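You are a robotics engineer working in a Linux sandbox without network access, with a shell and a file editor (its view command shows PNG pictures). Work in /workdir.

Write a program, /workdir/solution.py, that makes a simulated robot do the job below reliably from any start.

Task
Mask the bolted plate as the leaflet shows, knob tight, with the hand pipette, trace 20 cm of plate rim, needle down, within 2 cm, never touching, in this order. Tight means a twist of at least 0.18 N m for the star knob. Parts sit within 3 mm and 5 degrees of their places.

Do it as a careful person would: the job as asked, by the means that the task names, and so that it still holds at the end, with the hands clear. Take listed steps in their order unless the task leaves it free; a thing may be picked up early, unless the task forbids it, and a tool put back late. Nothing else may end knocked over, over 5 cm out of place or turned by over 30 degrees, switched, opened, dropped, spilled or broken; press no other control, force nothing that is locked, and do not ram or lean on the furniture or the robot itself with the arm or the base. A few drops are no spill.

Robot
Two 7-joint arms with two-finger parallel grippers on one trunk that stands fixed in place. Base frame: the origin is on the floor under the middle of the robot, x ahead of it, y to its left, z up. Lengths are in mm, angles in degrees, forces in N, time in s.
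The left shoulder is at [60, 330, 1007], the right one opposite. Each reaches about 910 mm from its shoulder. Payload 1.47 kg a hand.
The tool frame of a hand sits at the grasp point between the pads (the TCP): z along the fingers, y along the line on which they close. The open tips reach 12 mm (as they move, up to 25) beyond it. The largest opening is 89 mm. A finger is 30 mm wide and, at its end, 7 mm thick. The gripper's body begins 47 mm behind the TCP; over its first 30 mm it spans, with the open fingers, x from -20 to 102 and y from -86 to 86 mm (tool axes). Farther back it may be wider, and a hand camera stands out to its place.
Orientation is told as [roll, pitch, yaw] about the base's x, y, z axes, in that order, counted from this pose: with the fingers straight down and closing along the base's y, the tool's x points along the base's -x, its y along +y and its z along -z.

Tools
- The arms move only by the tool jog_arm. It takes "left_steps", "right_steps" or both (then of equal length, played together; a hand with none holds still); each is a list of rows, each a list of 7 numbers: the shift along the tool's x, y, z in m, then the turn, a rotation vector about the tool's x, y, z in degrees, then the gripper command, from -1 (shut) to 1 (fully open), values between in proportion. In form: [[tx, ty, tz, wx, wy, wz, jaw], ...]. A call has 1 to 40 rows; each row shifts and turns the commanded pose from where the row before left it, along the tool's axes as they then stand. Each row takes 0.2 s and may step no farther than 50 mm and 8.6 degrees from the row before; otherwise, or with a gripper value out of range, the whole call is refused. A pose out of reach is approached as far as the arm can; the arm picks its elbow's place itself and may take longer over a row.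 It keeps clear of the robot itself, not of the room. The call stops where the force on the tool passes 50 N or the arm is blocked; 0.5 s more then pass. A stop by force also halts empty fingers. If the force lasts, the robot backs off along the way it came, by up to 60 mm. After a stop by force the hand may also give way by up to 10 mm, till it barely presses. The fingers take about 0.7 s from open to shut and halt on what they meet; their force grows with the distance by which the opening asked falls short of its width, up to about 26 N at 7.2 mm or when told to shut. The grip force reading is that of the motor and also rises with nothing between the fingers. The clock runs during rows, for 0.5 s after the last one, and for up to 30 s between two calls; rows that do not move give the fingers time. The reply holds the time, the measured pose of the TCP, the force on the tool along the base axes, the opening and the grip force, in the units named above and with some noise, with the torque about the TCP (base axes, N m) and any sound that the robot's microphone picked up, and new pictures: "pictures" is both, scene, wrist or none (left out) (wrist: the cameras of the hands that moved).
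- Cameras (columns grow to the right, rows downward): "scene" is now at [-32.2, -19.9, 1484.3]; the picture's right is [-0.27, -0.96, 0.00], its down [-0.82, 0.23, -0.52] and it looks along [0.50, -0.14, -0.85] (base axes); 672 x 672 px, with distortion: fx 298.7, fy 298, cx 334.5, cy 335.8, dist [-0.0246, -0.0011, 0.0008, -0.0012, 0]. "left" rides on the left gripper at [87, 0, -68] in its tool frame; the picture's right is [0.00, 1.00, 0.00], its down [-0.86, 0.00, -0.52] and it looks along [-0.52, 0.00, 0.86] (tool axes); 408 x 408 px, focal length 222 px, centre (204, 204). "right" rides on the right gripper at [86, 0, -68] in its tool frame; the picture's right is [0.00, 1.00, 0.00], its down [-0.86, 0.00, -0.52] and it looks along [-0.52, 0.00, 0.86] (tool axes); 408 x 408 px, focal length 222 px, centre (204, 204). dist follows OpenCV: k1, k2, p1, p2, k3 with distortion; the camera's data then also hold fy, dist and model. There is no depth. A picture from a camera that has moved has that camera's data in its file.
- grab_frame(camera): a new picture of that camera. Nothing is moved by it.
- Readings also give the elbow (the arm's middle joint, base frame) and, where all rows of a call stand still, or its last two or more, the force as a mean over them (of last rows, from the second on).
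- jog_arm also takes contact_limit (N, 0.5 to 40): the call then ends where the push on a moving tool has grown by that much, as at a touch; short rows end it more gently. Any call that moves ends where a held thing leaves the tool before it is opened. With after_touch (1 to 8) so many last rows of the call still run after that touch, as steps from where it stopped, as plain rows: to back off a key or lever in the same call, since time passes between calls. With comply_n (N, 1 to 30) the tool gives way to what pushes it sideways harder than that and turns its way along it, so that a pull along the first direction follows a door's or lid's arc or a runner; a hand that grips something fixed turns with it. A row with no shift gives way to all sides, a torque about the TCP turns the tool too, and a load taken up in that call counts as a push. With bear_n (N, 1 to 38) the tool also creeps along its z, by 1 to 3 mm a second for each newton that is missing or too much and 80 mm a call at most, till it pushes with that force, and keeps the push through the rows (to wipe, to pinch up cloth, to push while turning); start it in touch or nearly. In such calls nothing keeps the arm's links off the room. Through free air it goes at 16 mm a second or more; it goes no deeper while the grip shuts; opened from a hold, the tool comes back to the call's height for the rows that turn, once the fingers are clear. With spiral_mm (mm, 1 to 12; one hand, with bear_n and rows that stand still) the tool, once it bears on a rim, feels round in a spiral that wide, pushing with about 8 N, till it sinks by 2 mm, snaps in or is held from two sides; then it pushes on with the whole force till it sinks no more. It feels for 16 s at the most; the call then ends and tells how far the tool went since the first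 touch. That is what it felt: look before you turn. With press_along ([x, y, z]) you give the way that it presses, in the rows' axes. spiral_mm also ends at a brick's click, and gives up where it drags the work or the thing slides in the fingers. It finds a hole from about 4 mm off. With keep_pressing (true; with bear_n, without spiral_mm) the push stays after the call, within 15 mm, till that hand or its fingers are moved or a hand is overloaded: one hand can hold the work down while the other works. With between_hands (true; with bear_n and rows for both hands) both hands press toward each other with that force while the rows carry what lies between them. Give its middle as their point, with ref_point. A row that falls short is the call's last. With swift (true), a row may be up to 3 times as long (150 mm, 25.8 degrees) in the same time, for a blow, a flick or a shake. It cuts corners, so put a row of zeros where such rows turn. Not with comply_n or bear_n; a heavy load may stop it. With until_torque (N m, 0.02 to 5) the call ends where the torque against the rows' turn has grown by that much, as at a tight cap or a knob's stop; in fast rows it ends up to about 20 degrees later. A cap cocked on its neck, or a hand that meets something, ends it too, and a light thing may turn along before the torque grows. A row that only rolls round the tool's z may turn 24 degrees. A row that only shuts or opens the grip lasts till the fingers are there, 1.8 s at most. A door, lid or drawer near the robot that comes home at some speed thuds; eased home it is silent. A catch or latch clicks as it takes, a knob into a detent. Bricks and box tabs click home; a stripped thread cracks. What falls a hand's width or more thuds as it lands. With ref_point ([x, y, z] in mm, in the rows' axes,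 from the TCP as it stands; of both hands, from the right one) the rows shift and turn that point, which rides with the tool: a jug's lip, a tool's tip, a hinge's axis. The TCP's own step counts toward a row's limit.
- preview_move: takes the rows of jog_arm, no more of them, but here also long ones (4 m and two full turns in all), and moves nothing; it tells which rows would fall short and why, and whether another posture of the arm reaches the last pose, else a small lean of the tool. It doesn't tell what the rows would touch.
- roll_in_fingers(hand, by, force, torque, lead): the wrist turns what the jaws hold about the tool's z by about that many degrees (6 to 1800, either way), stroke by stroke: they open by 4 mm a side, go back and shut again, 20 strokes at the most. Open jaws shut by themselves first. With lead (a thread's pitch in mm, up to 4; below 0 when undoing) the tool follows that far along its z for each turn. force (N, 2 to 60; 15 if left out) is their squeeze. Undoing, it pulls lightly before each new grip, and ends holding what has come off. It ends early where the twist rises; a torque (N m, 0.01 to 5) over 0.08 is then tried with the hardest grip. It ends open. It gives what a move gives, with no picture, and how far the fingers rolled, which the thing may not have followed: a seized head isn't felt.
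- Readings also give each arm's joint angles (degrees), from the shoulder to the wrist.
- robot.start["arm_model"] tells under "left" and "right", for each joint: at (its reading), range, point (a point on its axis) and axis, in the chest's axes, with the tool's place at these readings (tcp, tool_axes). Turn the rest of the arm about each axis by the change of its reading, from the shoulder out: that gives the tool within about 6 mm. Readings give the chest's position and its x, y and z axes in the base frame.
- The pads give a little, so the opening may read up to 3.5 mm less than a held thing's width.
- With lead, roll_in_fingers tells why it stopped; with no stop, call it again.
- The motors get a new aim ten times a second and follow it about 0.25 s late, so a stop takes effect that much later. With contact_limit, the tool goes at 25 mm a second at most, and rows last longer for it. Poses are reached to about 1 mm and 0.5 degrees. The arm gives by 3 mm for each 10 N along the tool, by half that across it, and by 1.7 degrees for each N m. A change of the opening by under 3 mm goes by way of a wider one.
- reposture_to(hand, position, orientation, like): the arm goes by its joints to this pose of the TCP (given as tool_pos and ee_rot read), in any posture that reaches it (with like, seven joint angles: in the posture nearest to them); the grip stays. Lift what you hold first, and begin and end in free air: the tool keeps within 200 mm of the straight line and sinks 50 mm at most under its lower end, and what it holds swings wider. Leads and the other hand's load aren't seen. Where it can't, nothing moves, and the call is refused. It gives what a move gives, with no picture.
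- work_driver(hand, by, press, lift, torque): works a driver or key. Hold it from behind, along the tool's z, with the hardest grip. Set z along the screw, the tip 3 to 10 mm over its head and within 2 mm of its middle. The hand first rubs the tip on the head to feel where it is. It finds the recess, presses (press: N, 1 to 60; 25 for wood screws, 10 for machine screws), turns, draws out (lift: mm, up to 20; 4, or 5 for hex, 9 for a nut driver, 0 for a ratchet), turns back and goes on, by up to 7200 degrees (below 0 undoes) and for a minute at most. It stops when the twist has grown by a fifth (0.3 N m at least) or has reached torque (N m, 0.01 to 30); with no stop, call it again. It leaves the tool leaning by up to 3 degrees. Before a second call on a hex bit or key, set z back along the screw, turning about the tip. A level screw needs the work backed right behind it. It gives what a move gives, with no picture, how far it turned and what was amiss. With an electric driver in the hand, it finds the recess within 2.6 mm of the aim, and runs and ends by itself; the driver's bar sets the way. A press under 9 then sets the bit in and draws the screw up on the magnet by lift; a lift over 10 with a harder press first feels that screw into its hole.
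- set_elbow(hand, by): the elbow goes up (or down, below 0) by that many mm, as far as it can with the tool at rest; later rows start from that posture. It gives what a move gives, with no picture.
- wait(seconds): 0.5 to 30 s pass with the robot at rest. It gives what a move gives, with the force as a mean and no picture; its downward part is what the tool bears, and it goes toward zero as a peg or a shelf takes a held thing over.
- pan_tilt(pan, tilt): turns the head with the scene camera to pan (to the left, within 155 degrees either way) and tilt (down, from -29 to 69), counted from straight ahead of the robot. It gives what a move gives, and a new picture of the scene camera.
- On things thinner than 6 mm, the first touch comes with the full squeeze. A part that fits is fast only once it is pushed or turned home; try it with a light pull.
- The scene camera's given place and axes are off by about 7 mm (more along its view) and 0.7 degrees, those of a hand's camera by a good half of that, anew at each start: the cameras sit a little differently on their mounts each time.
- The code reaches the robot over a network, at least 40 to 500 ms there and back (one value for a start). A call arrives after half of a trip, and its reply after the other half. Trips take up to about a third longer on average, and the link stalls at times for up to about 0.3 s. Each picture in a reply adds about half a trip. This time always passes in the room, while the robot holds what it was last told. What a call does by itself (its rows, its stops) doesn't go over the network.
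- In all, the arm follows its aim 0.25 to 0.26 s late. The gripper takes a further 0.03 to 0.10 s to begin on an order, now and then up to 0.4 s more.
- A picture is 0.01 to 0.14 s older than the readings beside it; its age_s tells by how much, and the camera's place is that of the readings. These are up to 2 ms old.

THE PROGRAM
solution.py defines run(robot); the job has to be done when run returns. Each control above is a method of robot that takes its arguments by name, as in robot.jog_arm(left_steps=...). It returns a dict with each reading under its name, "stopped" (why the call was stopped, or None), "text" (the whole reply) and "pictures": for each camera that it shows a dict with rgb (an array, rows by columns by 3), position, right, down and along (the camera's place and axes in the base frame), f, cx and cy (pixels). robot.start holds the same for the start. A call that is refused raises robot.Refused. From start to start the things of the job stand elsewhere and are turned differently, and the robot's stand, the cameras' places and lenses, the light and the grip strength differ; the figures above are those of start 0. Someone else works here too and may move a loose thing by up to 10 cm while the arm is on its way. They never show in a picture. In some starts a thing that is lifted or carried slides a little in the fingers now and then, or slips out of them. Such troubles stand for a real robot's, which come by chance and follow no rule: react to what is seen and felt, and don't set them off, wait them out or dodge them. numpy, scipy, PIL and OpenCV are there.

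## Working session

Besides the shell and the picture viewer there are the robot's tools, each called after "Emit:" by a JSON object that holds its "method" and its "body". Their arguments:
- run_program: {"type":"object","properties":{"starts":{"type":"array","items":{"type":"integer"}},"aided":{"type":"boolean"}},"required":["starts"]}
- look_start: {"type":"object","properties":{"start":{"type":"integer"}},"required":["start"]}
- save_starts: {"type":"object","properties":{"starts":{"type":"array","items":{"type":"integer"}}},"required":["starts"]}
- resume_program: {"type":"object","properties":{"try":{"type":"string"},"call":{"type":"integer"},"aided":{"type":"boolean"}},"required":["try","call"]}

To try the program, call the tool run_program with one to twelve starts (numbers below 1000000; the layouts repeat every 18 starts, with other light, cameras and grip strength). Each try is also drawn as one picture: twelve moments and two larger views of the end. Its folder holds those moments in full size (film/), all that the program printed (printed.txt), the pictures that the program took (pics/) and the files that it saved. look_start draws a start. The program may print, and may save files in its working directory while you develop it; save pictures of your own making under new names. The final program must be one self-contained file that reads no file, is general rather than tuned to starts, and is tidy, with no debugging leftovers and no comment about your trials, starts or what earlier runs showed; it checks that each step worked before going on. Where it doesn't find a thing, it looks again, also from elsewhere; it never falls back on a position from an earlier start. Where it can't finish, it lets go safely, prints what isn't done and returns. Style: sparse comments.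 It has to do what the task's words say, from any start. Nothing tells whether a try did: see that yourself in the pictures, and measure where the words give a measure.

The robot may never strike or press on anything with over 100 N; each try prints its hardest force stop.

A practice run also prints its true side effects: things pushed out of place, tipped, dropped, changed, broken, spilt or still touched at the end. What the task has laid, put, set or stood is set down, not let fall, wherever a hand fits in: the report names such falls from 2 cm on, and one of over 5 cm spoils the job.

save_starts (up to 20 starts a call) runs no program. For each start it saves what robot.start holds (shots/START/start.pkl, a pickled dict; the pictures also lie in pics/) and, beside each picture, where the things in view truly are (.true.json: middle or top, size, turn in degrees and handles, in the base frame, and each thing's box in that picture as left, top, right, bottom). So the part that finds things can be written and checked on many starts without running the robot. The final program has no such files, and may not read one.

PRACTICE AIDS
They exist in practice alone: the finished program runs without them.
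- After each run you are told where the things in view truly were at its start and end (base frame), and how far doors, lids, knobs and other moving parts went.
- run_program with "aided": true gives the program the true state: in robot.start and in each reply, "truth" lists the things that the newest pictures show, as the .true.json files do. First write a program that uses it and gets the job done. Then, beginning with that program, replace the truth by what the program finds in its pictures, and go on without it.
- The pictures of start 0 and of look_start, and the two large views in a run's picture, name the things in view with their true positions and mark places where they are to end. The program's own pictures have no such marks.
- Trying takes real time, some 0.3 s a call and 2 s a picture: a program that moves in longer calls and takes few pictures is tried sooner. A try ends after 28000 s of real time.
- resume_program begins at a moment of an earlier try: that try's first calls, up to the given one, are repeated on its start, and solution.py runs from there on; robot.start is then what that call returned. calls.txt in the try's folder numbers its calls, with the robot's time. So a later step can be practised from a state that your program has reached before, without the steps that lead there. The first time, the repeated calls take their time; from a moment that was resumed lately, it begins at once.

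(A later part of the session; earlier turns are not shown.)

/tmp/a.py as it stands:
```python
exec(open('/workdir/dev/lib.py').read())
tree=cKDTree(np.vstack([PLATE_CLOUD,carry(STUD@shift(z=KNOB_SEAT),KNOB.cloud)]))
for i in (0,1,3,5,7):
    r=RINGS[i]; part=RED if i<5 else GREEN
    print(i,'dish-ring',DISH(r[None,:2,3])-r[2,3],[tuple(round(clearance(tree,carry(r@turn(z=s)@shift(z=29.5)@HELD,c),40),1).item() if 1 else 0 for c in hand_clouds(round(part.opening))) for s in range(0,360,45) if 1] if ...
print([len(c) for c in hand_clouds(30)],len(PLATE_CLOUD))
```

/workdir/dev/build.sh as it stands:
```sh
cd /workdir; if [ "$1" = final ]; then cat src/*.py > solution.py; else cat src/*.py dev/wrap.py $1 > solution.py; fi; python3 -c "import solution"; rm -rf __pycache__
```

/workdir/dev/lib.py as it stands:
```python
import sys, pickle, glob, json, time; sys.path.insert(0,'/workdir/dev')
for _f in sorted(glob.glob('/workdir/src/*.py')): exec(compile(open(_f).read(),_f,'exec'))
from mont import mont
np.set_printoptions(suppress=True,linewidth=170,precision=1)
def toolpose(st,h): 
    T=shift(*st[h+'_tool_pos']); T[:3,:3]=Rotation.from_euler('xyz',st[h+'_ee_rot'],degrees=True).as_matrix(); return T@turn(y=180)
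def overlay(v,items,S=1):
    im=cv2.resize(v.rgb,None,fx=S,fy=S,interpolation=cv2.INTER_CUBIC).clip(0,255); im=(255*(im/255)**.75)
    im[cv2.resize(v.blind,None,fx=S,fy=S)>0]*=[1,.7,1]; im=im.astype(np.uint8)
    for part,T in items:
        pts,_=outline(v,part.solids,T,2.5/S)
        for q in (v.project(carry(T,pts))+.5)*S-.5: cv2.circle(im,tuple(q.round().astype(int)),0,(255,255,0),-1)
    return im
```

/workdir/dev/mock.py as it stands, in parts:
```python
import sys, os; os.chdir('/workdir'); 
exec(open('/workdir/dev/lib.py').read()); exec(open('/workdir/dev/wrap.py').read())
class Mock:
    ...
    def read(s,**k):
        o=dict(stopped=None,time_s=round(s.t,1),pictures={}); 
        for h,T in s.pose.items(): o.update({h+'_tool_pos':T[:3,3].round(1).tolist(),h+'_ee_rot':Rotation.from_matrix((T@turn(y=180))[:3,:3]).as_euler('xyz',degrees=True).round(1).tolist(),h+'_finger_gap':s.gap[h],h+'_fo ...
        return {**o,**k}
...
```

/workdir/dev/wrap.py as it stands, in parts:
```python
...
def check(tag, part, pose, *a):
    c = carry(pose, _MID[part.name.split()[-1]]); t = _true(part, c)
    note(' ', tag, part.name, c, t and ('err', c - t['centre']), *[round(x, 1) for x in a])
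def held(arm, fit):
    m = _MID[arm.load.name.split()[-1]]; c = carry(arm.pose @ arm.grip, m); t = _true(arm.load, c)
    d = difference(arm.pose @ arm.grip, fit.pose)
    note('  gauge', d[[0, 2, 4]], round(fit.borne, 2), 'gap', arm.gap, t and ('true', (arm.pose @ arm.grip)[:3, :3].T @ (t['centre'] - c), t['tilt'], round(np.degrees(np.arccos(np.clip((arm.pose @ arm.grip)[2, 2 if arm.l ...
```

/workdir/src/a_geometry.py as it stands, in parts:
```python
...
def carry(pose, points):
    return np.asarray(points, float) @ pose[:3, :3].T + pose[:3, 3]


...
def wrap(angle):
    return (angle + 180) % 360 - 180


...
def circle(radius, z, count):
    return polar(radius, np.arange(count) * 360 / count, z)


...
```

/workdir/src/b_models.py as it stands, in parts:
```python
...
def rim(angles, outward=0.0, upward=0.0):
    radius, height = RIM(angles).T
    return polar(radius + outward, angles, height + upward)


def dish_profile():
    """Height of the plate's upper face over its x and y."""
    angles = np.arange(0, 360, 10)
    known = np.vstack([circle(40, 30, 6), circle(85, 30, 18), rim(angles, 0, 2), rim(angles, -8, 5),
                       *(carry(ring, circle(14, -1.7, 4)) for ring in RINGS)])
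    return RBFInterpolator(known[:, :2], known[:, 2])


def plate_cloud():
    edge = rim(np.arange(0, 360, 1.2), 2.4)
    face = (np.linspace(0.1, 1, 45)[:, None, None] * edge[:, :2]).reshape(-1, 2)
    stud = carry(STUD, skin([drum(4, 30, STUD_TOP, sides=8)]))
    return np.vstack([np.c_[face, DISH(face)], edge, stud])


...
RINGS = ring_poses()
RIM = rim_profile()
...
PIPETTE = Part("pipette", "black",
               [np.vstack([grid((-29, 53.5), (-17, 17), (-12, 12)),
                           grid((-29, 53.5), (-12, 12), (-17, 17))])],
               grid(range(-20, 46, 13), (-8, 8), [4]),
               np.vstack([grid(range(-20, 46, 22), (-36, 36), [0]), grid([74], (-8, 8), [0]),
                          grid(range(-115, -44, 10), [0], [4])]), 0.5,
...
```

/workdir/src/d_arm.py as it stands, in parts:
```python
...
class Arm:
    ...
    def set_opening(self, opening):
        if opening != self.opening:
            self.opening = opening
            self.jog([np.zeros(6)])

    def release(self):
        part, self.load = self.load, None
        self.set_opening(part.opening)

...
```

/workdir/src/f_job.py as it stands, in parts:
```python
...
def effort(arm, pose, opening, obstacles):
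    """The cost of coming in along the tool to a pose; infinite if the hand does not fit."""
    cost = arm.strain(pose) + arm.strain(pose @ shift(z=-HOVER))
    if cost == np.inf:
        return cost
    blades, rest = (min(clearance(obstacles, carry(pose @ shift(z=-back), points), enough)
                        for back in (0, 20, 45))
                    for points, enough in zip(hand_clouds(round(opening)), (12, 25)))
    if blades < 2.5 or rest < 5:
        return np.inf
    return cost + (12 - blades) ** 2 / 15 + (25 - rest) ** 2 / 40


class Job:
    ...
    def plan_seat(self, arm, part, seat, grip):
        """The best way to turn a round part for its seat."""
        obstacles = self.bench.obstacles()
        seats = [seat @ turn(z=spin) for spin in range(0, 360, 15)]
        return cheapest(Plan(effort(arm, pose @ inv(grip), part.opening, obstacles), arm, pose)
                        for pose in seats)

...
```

```bash
cd /workdir && python3 - <<'E'
s=open('src/b_models.py').read()
a=s.index("def dish_profile"); b=s.index("def plate_cloud")
s=s[:a]+'''def bowl(points):
    radius, height = RIM(np.degrees(np.arctan2(points[:, 1], points[:, 0]))).T
    share = np.clip((norm(points[:, :2], axis=1) - 85) / (radius - 93), 0, 1)
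    return 30 + (height + 3 - 30) * share ** 1.5


def dish_profile():
    """Height of the plate's upper face over its x and y."""
    known = np.vstack([circle(85, 30, 18), rim(np.arange(0, 360, 15), -8, 4),
                       [carry(ring, [0, 0, -2.2]) for ring in RINGS]])
    rest = RBFInterpolator(known[:, :2], known[:, 2] - bowl(known), kernel="linear")
    return lambda points: bowl(points) + rest(points[:, :2])


'''+s[b:]
open('src/b_models.py','w').write(s)
s=open('src/f_job.py').read()
s=s.replace("effort(arm, pose @ inv(grip), part.opening, obstacles)","effort(arm, pose @ inv(grip), part.width + 10, obstacles)").replace("blades < 2.5","blades < 2")
open('src/f_job.py','w').write(s)
s=open('src/d_arm.py').read()
s=s.replace("self.set_opening(part.opening)","self.set_opening(part.width + 10)")
open('src/d_arm.py','w').write(s)
s=open('dev/wrap.py').read()
s=s.replace("t and ('err', c - t['centre'])","t and f\"err {c - t['centre']}\"").replace("""t and ('true', (arm.pose @ arm.grip)[:3, :3].T @ (t['centre'] - c), t['tilt'], round(np.degrees(np.arccos(np.clip((arm.pose @ arm.grip)[2, 2 if arm.load is not PIPETTE else 0], -1, 1))), 1)))""","""t and f"true {(arm.pose @ arm.grip)[:3, :3].T @ (t['centre'] - c)} tilt {t['tilt']} vs {np.degrees(np.arccos(np.clip((arm.pose @ arm.grip)[2, 2 if arm.load is not PIPETTE else 0], -1, 1))):.1f}")""")
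open('dev/wrap.py','w').write(s)
E
python3 /tmp/a.py; python3 dev/mock.py 0; grep '^\[' /tmp/mock0/log.txt | cut -c1-150 | sed -n '17,24p;62,100p'
```

```text
0 dish-ring [-2.6] [[0.4, 38.3], [1.0, 15.7], [0.4, 9.7], [1.0, 15.7], [1.0, 13.1], [1.0, 15.7], [0.4, 9.7], [1.0, 15.7]]
1 dish-ring [-2.5] [[3.6, 30.9], [1.1, 39.6], [1.6, 16.1], [1.7, 15.2], [3.6, 30.2], [1.1, 15.9], [1.6, 16.1], [1.5, 17.3]]
3 dish-ring [-2.4] [[5.3, 27.2], [5.3, 40.0], [5.5, 36.5], [5.5, 26.3], [5.3, 27.2], [5.3, 16.8], [5.5, 36.5], [5.5, 25.4]]
5 dish-ring [-2.5] [[0.5, 37.6], [0.6, 38.2], [0.6, 34.3], [0.5, 39.2], [0.5, 27.8], [0.6, 0.7], [0.4, 34.3], [0.6, 39.0]]
7 dish-ring [-2.5] [[8.3, 40.0], [8.2, 40.0], [8.2, 40.0], [8.2, 40.0], [8.3, 40.0], [8.2, 40.0], [8.2, 40.0], [8.2, 40.0]]
[528, 1535] 13874
cpu 32 sim 155.2 pics 23
TROUBLE the red bung could not be picked up
0 lowest clearance 17.5
[18] plan red bung None inf [318.6 282.6 756.1] None
[19] plan red bung None inf [270.1 282.1 756.1] None
[20] plan red bung None inf [271.9 186.  756.1] None
[21] plan red bung None inf [270.  281.9 756.1] None
[22] plan red bung None inf [271.9 186.  756.1] None
[23] plan red bung None inf [270.  281.9 756.1] None
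```

```bash
cd /workdir && python3 - <<'E'
s=open('src/b_models.py').read()
s=s.replace("                       [carry(ring, [0, 0, -2.2]) for ring in RINGS]])","                       *(carry(ring, circle(24, -2, 10)) for ring in RINGS)])")
open('src/b_models.py','w').write(s)
E
python3 /tmp/a.py; python3 dev/mock.py 0; grep '^\[' /tmp/mock0/log.txt | cut -c1-150 | sed -n '17,24p;62,100p'
```

```text
0 dish-ring [-5.3] [[6.0, 38.3], [4.2, 15.7], [5.1, 9.7], [4.2, 15.7], [6.0, 13.1], [4.2, 15.7], [5.1, 9.7], [4.2, 15.7]]
1 dish-ring [-3.8] [[6.0, 30.9], [5.6, 40.0], [6.3, 16.1], [6.2, 15.2], [6.0, 30.2], [5.6, 15.9], [6.3, 16.1], [6.2, 17.3]]
3 dish-ring [-2.8] [[6.6, 27.2], [6.7, 40.0], [6.6, 36.5], [6.7, 26.3], [6.6, 27.2], [6.7, 16.8], [6.6, 36.5], [6.7, 25.4]]
5 dish-ring [-6.8] [[3.5, 37.6], [3.8, 40.0], [2.9, 34.3], [2.7, 38.4], [3.5, 27.8], [3.8, 0.7], [2.9, 34.3], [2.7, 38.4]]
7 dish-ring [-2.2] [[7.2, 40.0], [7.3, 40.0], [7.2, 40.0], [7.2, 40.0], [7.3, 40.0], [7.2, 40.0], [7.2, 40.0], [7.3, 40.0]]
[528, 1535] 13874
cpu 86 sim 466.6 pics 54
0 lowest clearance 17.5
[18] plan red bung right 2.1 [271.7 233.9 756.1] [602.3  69.4 785.6   0.    0.    5.6]
[19]   seen red bung [271.  234.2 762.1] err [-0.   0.2  0.1] 0.0
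[20]   gauge [ 0.5  0.2 -1.4] 1.0 gap 13.5 true [-0.1 -0.1 -0.1] tilt 0 vs 0.0
[21]   gauge [0.4 0.5 0.4] 1.0 gap 13.5 true [-0.2 -0.  -0.1] tilt 0 vs 23.4
[21]   lined [-0.  0.]
[21]   press 9 [0.1 0.  0. ] ['snap'] [0. 0. 0.]
[21] plan red bung right 2.0 [271.8 186.2 756.1] [557.9  67.7 785.6   0.    0.    7.3]
[22]   seen red bung [272.  186.1 762.1] err [-0.   0.1  0.1] 0.2
[42]   gauge [ 0.6  0.3 -0.1] 1.0 gap 16.5 true [-0.1 -0.  -0.1] tilt 0 vs 23.5
[42]   lined [-0.  -0.1]
[42]   press 9 [ 0. -0.  0.] ['snap'] [0. 0. 0.]
[42] plan green bung left 7.2 [366.1 285.1 756.1] [309.3  -8.4 785.6   0.    0.   -6.6]
[43]   seen green bung [366.1 285.  762.1] err [ 0.1 -0.   0.1] 0.0
[44]   gauge [0.5 0.6 1.3] 1.0 gap 16.5 true [-0.1 -0.  -0.1] tilt 0 vs 0.0
[45]   gauge [0.4 0.6 1.5] 1.0 gap 16.5 true [-0.1 -0.  -0.1] tilt 0 vs 23.4
[45]   lined [0. 0.]
[45]   press 9 [-0.1 -0.   0. ] ['snap'] [0. 0. 0.]
[46] plan pipette right 4.8 [ 394.8 -444.   757.1] [356.1 -20.  776.1  22.   -0.   20. ]
[47]   seen pipette [ 343.1 -443.9  757.1] err [0.1 0.1 0.1] 4.8
[48]   gauge [ 0.6  1.6 -4.7] 0.36 gap 34.0 true [-0.1 -0.1 -0. ] tilt 0 vs 90.0
[48] facing 60 0.38043922068368313
[49]   gauge [ 0.5  1.3 -4. ] 0.39 gap 34.0 true [-0.1 -0.1 -0. ] tilt 0 vs 0.0
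[50]   gauge [ 0.6  1.1 -5. ] 0.39 gap 34.0 true [-0.1 -0.  -0.1] tilt 0 vs 0.0
[51]   gauge [ 0.5  1.2 -4.7] 0.39 gap 34.0 true [-0.1 -0.1 -0.1] tilt 0 vs 0.0
[52]   gauge [ 0.4  1.  -4.8] 0.38 gap 34.0 true [-0.2 -0.  -0.1] tilt 0 vs 0.0
[53]   gauge [ 0.6  1.6 -4.7] 0.38 gap 34.0 true [-0.1 -0.  -0. ] tilt 0 vs 0.0
```

```bash
cd /workdir && sed -i 's/if \[ "$1" = final \]; then cat src\/\*.py > solution.py/if [ "$1" = final ]; then cat src\/*.py | grep -v "# DEV$" > solution.py/' dev/build.sh && dev/build.sh
```

```text
(no output)
```

Emit:
{"method": "run_program", "body": {"starts": [0,3,11], "aided": true}}

```text
start 0: the program ran to its end; ended at 829 s after 283 calls; force stops 0; side effects: none; picture: runs/010_start0/film.png
truly, at the start (base frame, mm): masking disc middle [495.0, 219.0, 751.0], turned -85.0 degrees; star knob middle [416.0, -610.0, 752.0], turned -111.0 degrees; masking bung middle [270.0, 282.0, 762.0], turned -89.0 degrees; masking bung middle [271.0, 234.0, 762.0], turned -89.0 degrees; masking bung middle [272.0, 186.0, 762.0], turned -89.0 degrees; masking bung middle [318.0, 283.0, 762.0], turned -89.0 degrees; masking bung middle [319.0, 235.0, 762.0], turned -89.0 degrees; masking bung middle [320.0, 187.0, 762.0], turned -89.0 degrees; masking bung middle [366.0, 285.0, 762.0], turned -89.0 degrees; masking bung middle [367.0, 237.0, 762.0], turned -89.0 degrees; masking bung middle [368.0, 189.0, 762.0], turned -89.0 degrees; hand pipette middle [343.0, -444.0, 757.0], turned -90.0 degrees; bolted seat plate middle [413.0, -150.0, 791.0], turned -90.0 degrees; plug rack middle [319.0, 235.0, 748.0], turned -89.0 degrees; leaflet middle [732.0, 76.0, 873.0], turned -102.0 degrees
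truly, at the end (base frame, mm): masking disc middle [415.0, -150.0, 784.0], turned -161.0 degrees; star knob middle [415.0, -150.0, 807.0], turned -86.0 degrees; masking bung middle [490.0, -54.0, 790.0], turned -118.0 degrees; masking bung middle [524.0, -150.0, 790.0], turned -163.0 degrees; masking bung middle [515.0, -98.0, 790.0], turned -101.0 degrees; masking bung middle [490.0, -246.0, 790.0], turned -177.0 degrees; masking bung middle [515.0, -202.0, 790.0], turned 167.0 degrees; masking bung middle [541.0, -53.0, 810.0], turned -81.0 degrees; masking bung middle [427.0, -331.0, 812.0], turned -137.0 degrees; masking bung middle [427.0, 31.0, 812.0], turned -87.0 degrees; masking bung middle [541.0, -247.0, 810.0], turned -170.0 degrees; hand pipette middle [345.0, -442.0, 757.0], turned -91.0 degrees; bolted seat plate middle [413.0, -150.0, 791.0], turned -90.0 degrees
cpu 105 sim 828.6 pics 65

start 3: the program crashed; ended at 107 s after 36 calls; force stops 0; side effects: mask disc is still touched; picture: runs/010_start3/film.png
truly, at the start (base frame, mm): masking disc middle [702.0, 202.0, 751.0], turned -93.0 degrees; star knob middle [471.0, -553.0, 752.0], turned -120.0 degrees; masking bung middle [423.0, 269.0, 762.0], turned -98.0 degrees; masking bung middle [416.0, 222.0, 762.0], turned -98.0 degrees; masking bung middle [409.0, 174.0, 762.0], turned -98.0 degrees; masking bung middle [470.0, 262.0, 762.0], turned -98.0 degrees; masking bung middle [463.0, 215.0, 762.0], turned -98.0 degrees; masking bung middle [457.0, 167.0, 762.0], turned -98.0 degrees; masking bung middle [518.0, 256.0, 762.0], turned -98.0 degrees; masking bung middle [511.0, 208.0, 762.0], turned -98.0 degrees; masking bung middle [504.0, 161.0, 762.0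], turned -98.0 degrees; hand pipette middle [658.0, -402.0, 757.0], turned -78.0 degrees; bolted seat plate middle [563.0, -100.0, 791.0], turned -90.0 degrees; plug rack middle [463.0, 215.0, 748.0], turned -98.0 degrees
truly, at the end (base frame, mm): masking disc middle [618.0, -24.0, 878.0], turned -125.0 degrees; star knob middle [471.0, -553.0, 752.0], turned -120.0 degrees; masking bung middle [423.0, 269.0, 762.0], turned -98.0 degrees; masking bung middle [416.0, 222.0, 762.0], turned -98.0 degrees; masking bung middle [409.0, 174.0, 762.0], turned -98.0 degrees; masking bung middle [470.0, 262.0, 762.0], turned -98.0 degrees; masking bung middle [463.0, 215.0, 762.0], turned -98.0 degrees; masking bung middle [457.0, 167.0, 762.0], turned -98.0 degrees; masking bung middle [518.0, 256.0, 762.0], turned -98.0 degrees; masking bung middle [511.0, 208.0, 762.0], turned -98.0 degrees; masking bung middle [504.0, 161.0, 762.0], turned -98.0 degrees; hand pipette middle [658.0, -402.0, 757.0], turned -78.0 degrees; bolted seat plate middle [563.0, -100.0, 791.0], turned -90.0 degrees; plug rack middle [463.0, 215.0, 748.0], turned -98.0 degrees; leaflet middle [920.0, 95.0, 873.0], turned -85.0 degrees
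cpu 17 sim 106.7 pics 13
Traceback (most recent call last):
  File "solution.py", line 1095, in run
    try: _run(PROXY)
         ~~~~^^^^^^^
  File "solution.py", line 1064, in run
    job.fit_disc()
    ~~~~~~~~~~~~^^
  File "solution.py", line 993, in fit_disc
    seat = self.present(arm, place, STUD_TOP - DISC_SEAT + 4)
  File "solution.py", line 956, in present
    self.travel(arm, arm.bringing(seat @ shift(z=stand_off + 40)))
    ~~~~~~~~~~~^^^^^^^^^^^^^^^^^^^^^^^^^^^^^^^^^^^^^^^^^^^^^^^^^^^
  File "solution.py", line 767, in travel
    self.fly(arm, goal, stride)
    ~~~~~~~~^^^^^^^^^^^^^^^^^^^
  File "solution.py", line 755, in fly
    arm.move(*poses, goal, stride=stride)
    ~~~~~~~~^^^^^^^^^^^^^^^^^^^^^^^^^^^^^
  File "solution.py", line 585, in move
    raise Trouble(f"the {self.side} hand fell short: {stopped or 'out of reach'}")
<run_path>.Trouble: the left hand fell short: out of reach

start 11: the program crashed; ended at 114 s after 45 calls; force stops 0; side effects: mask disc is still touched; picture: runs/010_start11/film.png
truly, at the start (base frame, mm): masking disc middle [617.0, 208.0, 751.0], turned -90.0 degrees; star knob middle [420.0, -554.0, 752.0], turned -65.0 degrees; masking bung middle [281.0, 272.0, 762.0], turned -109.0 degrees; masking bung middle [265.0, 226.0, 762.0], turned -109.0 degrees; masking bung middle [250.0, 181.0, 762.0], turned -109.0 degrees; masking bung middle [326.0, 256.0, 762.0], turned -109.0 degrees; masking bung middle [311.0, 211.0, 762.0], turned -109.0 degrees; masking bung middle [295.0, 165.0, 762.0], turned -109.0 degrees; masking bung middle [372.0, 241.0, 762.0], turned -109.0 degrees; masking bung middle [356.0, 196.0, 762.0], turned -109.0 degrees; masking bung middle [341.0, 150.0, 762.0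], turned -109.0 degrees; hand pipette middle [461.0, -434.0, 757.0], turned -57.0 degrees; bolted seat plate middle [413.0, -150.0, 791.0], turned -90.0 degrees; plug rack middle [311.0, 211.0, 748.0], turned -109.0 degrees
truly, at the end (base frame, mm): masking disc middle [492.0, -90.0, 915.0], turned -133.0 degrees; star knob middle [420.0, -554.0, 752.0], turned -65.0 degrees; masking bung middle [281.0, 272.0, 762.0], turned -109.0 degrees; masking bung middle [265.0, 226.0, 762.0], turned -109.0 degrees; masking bung middle [250.0, 181.0, 762.0], turned -109.0 degrees; masking bung middle [326.0, 256.0, 762.0], turned -109.0 degrees; masking bung middle [311.0, 211.0, 762.0], turned -109.0 degrees; masking bung middle [295.0, 165.0, 762.0], turned -109.0 degrees; masking bung middle [372.0, 241.0, 762.0], turned -109.0 degrees; masking bung middle [356.0, 196.0, 762.0], turned -109.0 degrees; masking bung middle [341.0, 150.0, 762.0], turned -109.0 degrees; hand pipette middle [461.0, -434.0, 757.0], turned -57.0 degrees; bolted seat plate middle [413.0, -150.0, 791.0], turned -90.0 degrees; leaflet middle [756.0, -115.0, 873.0], turned -89.0 degrees; plug rack middle [311.0, 211.0, 748.0], turned -109.0 degrees
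cpu 20 sim 114.0 pics 15
Traceback (most recent call last):
  File "solution.py", line 1095, in run
    try: _run(PROXY)
         ~~~~^^^^^^^
  File "solution.py", line 1064, in run
    job.fit_disc()
    ~~~~~~~~~~~~^^
  File "solution.py", line 993, in fit_disc
    seat = self.present(arm, place, STUD_TOP - DISC_SEAT + 4)
  File "solution.py", line 956, in present
    self.travel(arm, arm.bringing(seat @ shift(z=stand_off + 40)))
    ~~~~~~~~~~~^^^^^^^^^^^^^^^^^^^^^^^^^^^^^^^^^^^^^^^^^^^^^^^^^^^
  File "solution.py", line 767, in travel
    self.fly(arm, goal, stride)
    ~~~~~~~~^^^^^^^^^^^^^^^^^^^
  File "solution.py", line 755, in fly
    arm.move(*poses, goal, stride=stride)
    ~~~~~~~~^^^^^^^^^^^^^^^^^^^^^^^^^^^^^
  File "solution.py", line 585, in move
    raise Trouble(f"the {self.side} hand fell short: {stopped or 'out of reach'}")
<run_path>.Trouble: the left hand fell short: out of reach
```

```bash
cd /workdir && ls && wc -l src/* dev/wrap.py && cat src/a_geometry.py src/b_models.py
```

```text
dev
pics
runs
shots
solution.py
src
start0
  104 src/a_geometry.py
  156 src/b_models.py
  203 src/c_vision.py
  140 src/d_arm.py
  103 src/e_bench.py
  363 src/f_job.py
   40 dev/wrap.py
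 1109 total
"""Masks the seat plate as its leaflet shows, then traces its rim with the pipette.

Lengths are in mm, angles in degrees, and a pose is a 4 x 4 matrix in the base frame.
"""
import itertools
import re
from collections import namedtuple
from dataclasses import dataclass, replace
from functools import cached_property, lru_cache

import cv2
import numpy as np
from numpy.linalg import inv, norm
from scipy.interpolate import CubicSpline, RBFInterpolator
from scipy.ndimage import gaussian_filter1d, map_coordinates
from scipy.optimize import least_squares
from scipy.spatial import ConvexHull, cKDTree
from scipy.spatial.transform import Rotation


class Trouble(Exception):
    """A step did not work."""


class Dropped(Trouble):
    """The held thing has left the fingers."""


# Geometry

def shift(x=0.0, y=0.0, z=0.0):
    pose = np.eye(4)
    pose[:3, 3] = x, y, z
    return pose


def turn(x=0.0, y=0.0, z=0.0):
    pose = np.eye(4)
    pose[:3, :3] = cv2.Rodrigues(np.radians([x, y, z], dtype=float))[0]
    return pose


def step(six):
    return shift(*six[:3]) @ turn(*six[3:])


def difference(a, b):
    """The shift and turn that lead from pose a to pose b, in the axes of a."""
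    d = inv(a) @ b
    return np.r_[d[:3, 3], Rotation.from_matrix(d[:3, :3]).as_rotvec(degrees=True)]


def distance(a, b):
    return norm(a[:3, 3] - b[:3, 3])


def carry(pose, points):
    return np.asarray(points, float) @ pose[:3, :3].T + pose[:3, 3]


def swing(axis):
    """The least turn that takes z to this direction."""
    pivot = np.cross([0, 0, 1.0], axis)
    angle = np.degrees(np.arctan2(norm(pivot), axis[2]))
    return turn(*(pivot * angle / max(norm(pivot), 1e-9)))


def heading(vector):
    return np.degrees(np.arctan2(vector[1], vector[0]))


def wrap(angle):
    return (angle + 180) % 360 - 180


def polar(radius, angle, z):
    radius, angle, z = np.broadcast_arrays(radius, np.radians(angle), z)
    return np.stack([radius * np.cos(angle), radius * np.sin(angle), z], -1)


def circle(radius, z, count):
    return polar(radius, np.arange(count) * 360 / count, z)


def drum(radius, bottom, top, top_radius=None, sides=32):
    return np.vstack([circle(radius, bottom, sides), circle(top_radius or radius, top, sides)])


def grid(xs, ys, zs):
    return np.array(list(itertools.product(xs, ys, zs)), float)


def skin(solids, spacing=5.0):
    """Points spread over the faces of convex solids."""
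    points = []
    for solid in solids:
        for a, b, c in solid[ConvexHull(solid).simplices]:
            count = int(max(norm(b - a), norm(c - a), norm(c - b)) / spacing) + 2
            u, v = np.mgrid[0:1:count * 1j, 0:1:count * 1j].reshape(2, -1, 1)
            points.append(a + u * (b - a) + u * v * (c - b))
    points = np.vstack(points)
    return points[np.unique((points / spacing).round(), axis=0, return_index=True)[1]]


# The things

TABLE = 740.0
WORKSPACE = np.array([(120, -950), (1020, -950), (1020, 700), (120, 700)], float)
HELD = turn(x=180)
TONES = {"brass": (0.5, 0.5, -1), "blue": (-0.5, -0.5, 1), "red": (1, -0.5, -0.5),
         "green": (-0.5, 1, -0.5), "black": (-0.3, -0.4, -0.3)}


@dataclass(eq=False)
class Part:
    """A kind of thing, in its own axes, with z up as it rests."""
    name: str
    colour: str
    solids: list            # the convex pieces that have this colour
    inside: np.ndarray      # points that show this colour
    around: np.ndarray      # points that do not
    contrast: float
    yaws: tuple = (0,)
    rest: float = 0.0       # height of the origin over the table
    extras: tuple = ()      # pieces of other colours
    width: float = 0.0      # finger gap when it is held
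    opening: float = 0.0
    grip_height: float = 0.0
    spins: tuple = tuple(range(0, 360, 15))
    leans: tuple = (0,)

    @cached_property
    def cloud(self):
        return skin([*self.solids, *self.extras])


def bung(colour, stem, flange):
    return Part(colour + " bung", colour, [drum(stem, 2, 21, stem - 0.25), drum(flange, 0, 2)],
                circle(4, 10, 4), circle(23, 8, 8), 0.25, rest=16,
                width=2 * stem - 0.5, opening=2 * stem + 16, grip_height=29.5)


def along_x(solid):
    return carry(turn(y=90), solid)


def ring_poses():
    rings = []
    for x, y, z, a, b in [(113.0, 0, 43.3, -0.433, 0), (104.0, 52.7, 43.5, -0.398, -0.129),
                          (78.0, 97.7, 43.8, -0.291, -0.226), (132.1, 99.3, 65.2, -0.902, -0.447),
                          (13.8, 184.1, 66.5, -0.082, -0.425)]:
        rings += [shift(x, side * y, z) @ swing([a, side * b, 1]) for side in (1, -1)[:1 + (y > 0)]]
    return rings


def rim_profile():
    """Radius and height of the rim over the angle from the plate's back."""
    half = np.array([
        [0, 15, 30, 45, 60, 75, 90, 105, 120, 130, 140, 150, 160, 170, 180],
        [172.3, 178.4, 191.3, 204.1, 217.3, 229.2, 236.9, 239.8, 247.5, 249.5, 230.9, 199.1, 176.1,
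         149.9, 143.1],
        [100.4, 97.7, 92.4, 87.9, 81.9, 77.3, 75.2, 72.8, 68.0, 60.2, 46.8, 32.2, 43.2, 61.2, 72.3],
    ]).T
    whole = np.vstack([half[:0:-1] * [-1, 1, 1], half])
    return CubicSpline(whole[:, 0], whole[:, 1:], bc_type="periodic")


def rim(angles, outward=0.0, upward=0.0):
    radius, height = RIM(angles).T
    return polar(radius + outward, angles, height + upward)


def bowl(points):
    radius, height = RIM(np.degrees(np.arctan2(points[:, 1], points[:, 0]))).T
    share = np.clip((norm(points[:, :2], axis=1) - 85) / (radius - 93), 0, 1)
    return 30 + (height + 3 - 30) * share ** 1.5


def dish_profile():
    """Height of the plate's upper face over its x and y."""
    known = np.vstack([circle(85, 30, 18), rim(np.arange(0, 360, 15), -8, 4),
                       *(carry(ring, circle(24, -2, 10)) for ring in RINGS)])
    rest = RBFInterpolator(known[:, :2], known[:, 2] - bowl(known), kernel="linear")
    return lambda points: bowl(points) + rest(points[:, :2])


def plate_cloud():
    edge = rim(np.arange(0, 360, 1.2), 2.4)
    face = (np.linspace(0.1, 1, 45)[:, None, None] * edge[:, :2]).reshape(-1, 2)
    stud = carry(STUD, skin([drum(4, 30, STUD_TOP, sides=8)]))
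    return np.vstack([np.c_[face, DISH(face)], edge, stud])


def hand_solids(gap):
    """The fingers, and the rest of the hand, as convex pieces in the tool frame."""
    half = gap / 2
    tip = np.sqrt(55 ** 2 - (half - 8.2) ** 2) - 30.1
    knee = [np.interp(gap, (0, 14, 30, 44, 89), values)
            for values in ((53, 59, 66, 72, 86), (-39, -41.5, -45.5, -50, -71))]
    blade = [(half, tip), (half + 7, tip), (half + 13, tip - 10), (half + 13, tip - 40),
             (half, tip - 40)]
    link = [(half + 4, tip - 40), (half + 16, tip - 45), knee, (50, -91), (20, -60)]
    fingers = [np.array([(x, side * y, z) for y, z in section for x in (-breadth, breadth)])
               for section, breadth in ((blade, 15), (link, 7.5)) for side in (1, -1)]
    body = [grid((-35, 35), (-55, 55), (-47, -140)), grid((35, 112), (-16, 16), (-64, -100)),
            grid((-57, -32), (-25, 25), (-80, -122)), drum(45, -140, -290, sides=12)]
    return fingers, body


@lru_cache
def hand_clouds(gap):
    """Points on the finger blades, and on the rest of the hand."""
    fingers, body = hand_solids(gap)
    return skin(fingers[:2], 4), np.vstack([skin(fingers[2:]), skin(body, 12)])


STUD = shift(x=1.7)
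STUD_TOP, DISC_SEAT, KNOB_SEAT, THREAD_START = 71.3, 33.0, 55.0, 63.0
RINGS = ring_poses()
RIM = rim_profile()
DISH = dish_profile()
PLATE_CLOUD = plate_cloud()
PLATE_HULL = np.vstack([rim(np.arange(0, 360, 5), 5, 3), circle(120, 15, 12)])
BOARD = turn(y=27)
EASEL = np.vstack([carry(BOARD, grid([-12], (-222, 222), (0, 305))), grid([193], (-222, 222), [0])])
EASEL_CLOUD = skin([EASEL], 12)
NEEDLE_TIP = np.array([-151.5, 0, 0])

PLATE = Part("plate", "brass", [carry(ring, drum(14, -1.7, 0)) for ring in RINGS],
             np.vstack([carry(ring, circle(10, 0, 4)) for ring in RINGS]),
             np.vstack([carry(ring, circle(23, 0, 4)) for ring in RINGS]), 0.12,
             yaws=tuple(range(0, 360, 5)))
LEAFLET = Part("leaflet", "white", [EASEL],
               carry(BOARD, np.vstack([grid([0], (-198, 198), range(20, 290, 50)),
                                       grid([0], range(-180, 181, 40), (12, 285))])),
               carry(BOARD, np.vstack([grid([0], (-222, 222), range(20, 290, 50)),
                                       grid([0], range(-180, 181, 40), (-14, 311))])), 0.15,
               yaws=tuple(range(-48, 49, 4)))
DISC = Part("disc", "blue", [drum(74, 0, 2, sides=96)], circle(64, 2, 16), circle(86, 2, 16), 0.4,
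            extras=(drum(16, 2, 22),), width=31, opening=54, grip_height=30)
KNOB = Part("knob", "black",
            [drum(16.6, 12.4, 21.6), *(drum(6.66, 12.4, 21.6, sides=16) + lobe
                                       for lobe in circle(12.13, 0, 6))],
            circle(10, 18, 6), circle(30, 14, 10), 0.3, extras=(drum(8, 0, 12.4),),
            width=33.6, opening=54, grip_height=33, spins=tuple(range(0, 360, 60)))
RED, GREEN = bung("red", 7, 11.4), bung("green", 8.5, 12.8)
PIPETTE = Part("pipette", "black",
               [np.vstack([grid((-29, 53.5), (-17, 17), (-12, 12)),
                           grid((-29, 53.5), (-12, 12), (-17, 17))])],
               grid(range(-20, 46, 13), (-8, 8), [4]),
               np.vstack([grid(range(-20, 46, 22), (-36, 36), [0]), grid([74], (-8, 8), [0]),
                          grid(range(-115, -44, 10), [0], [4])]), 0.5,
               yaws=tuple(range(0, 360, 8)), rest=17,
               extras=(grid((-53, -29), (-17, 17), (-17, 17)), along_x(drum(10, -119, -53)),
                       along_x(drum(0.5, NEEDLE_TIP[0], -119, 5))),
               width=34, opening=50, grip_height=12, spins=(0,),
               leans=(0, -8, 8, -15, 15, -22, 22, -30, 30))
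COUNTS = {DISC: 1, PIPETTE: 1, KNOB: 1, RED: 5, GREEN: 4}
```

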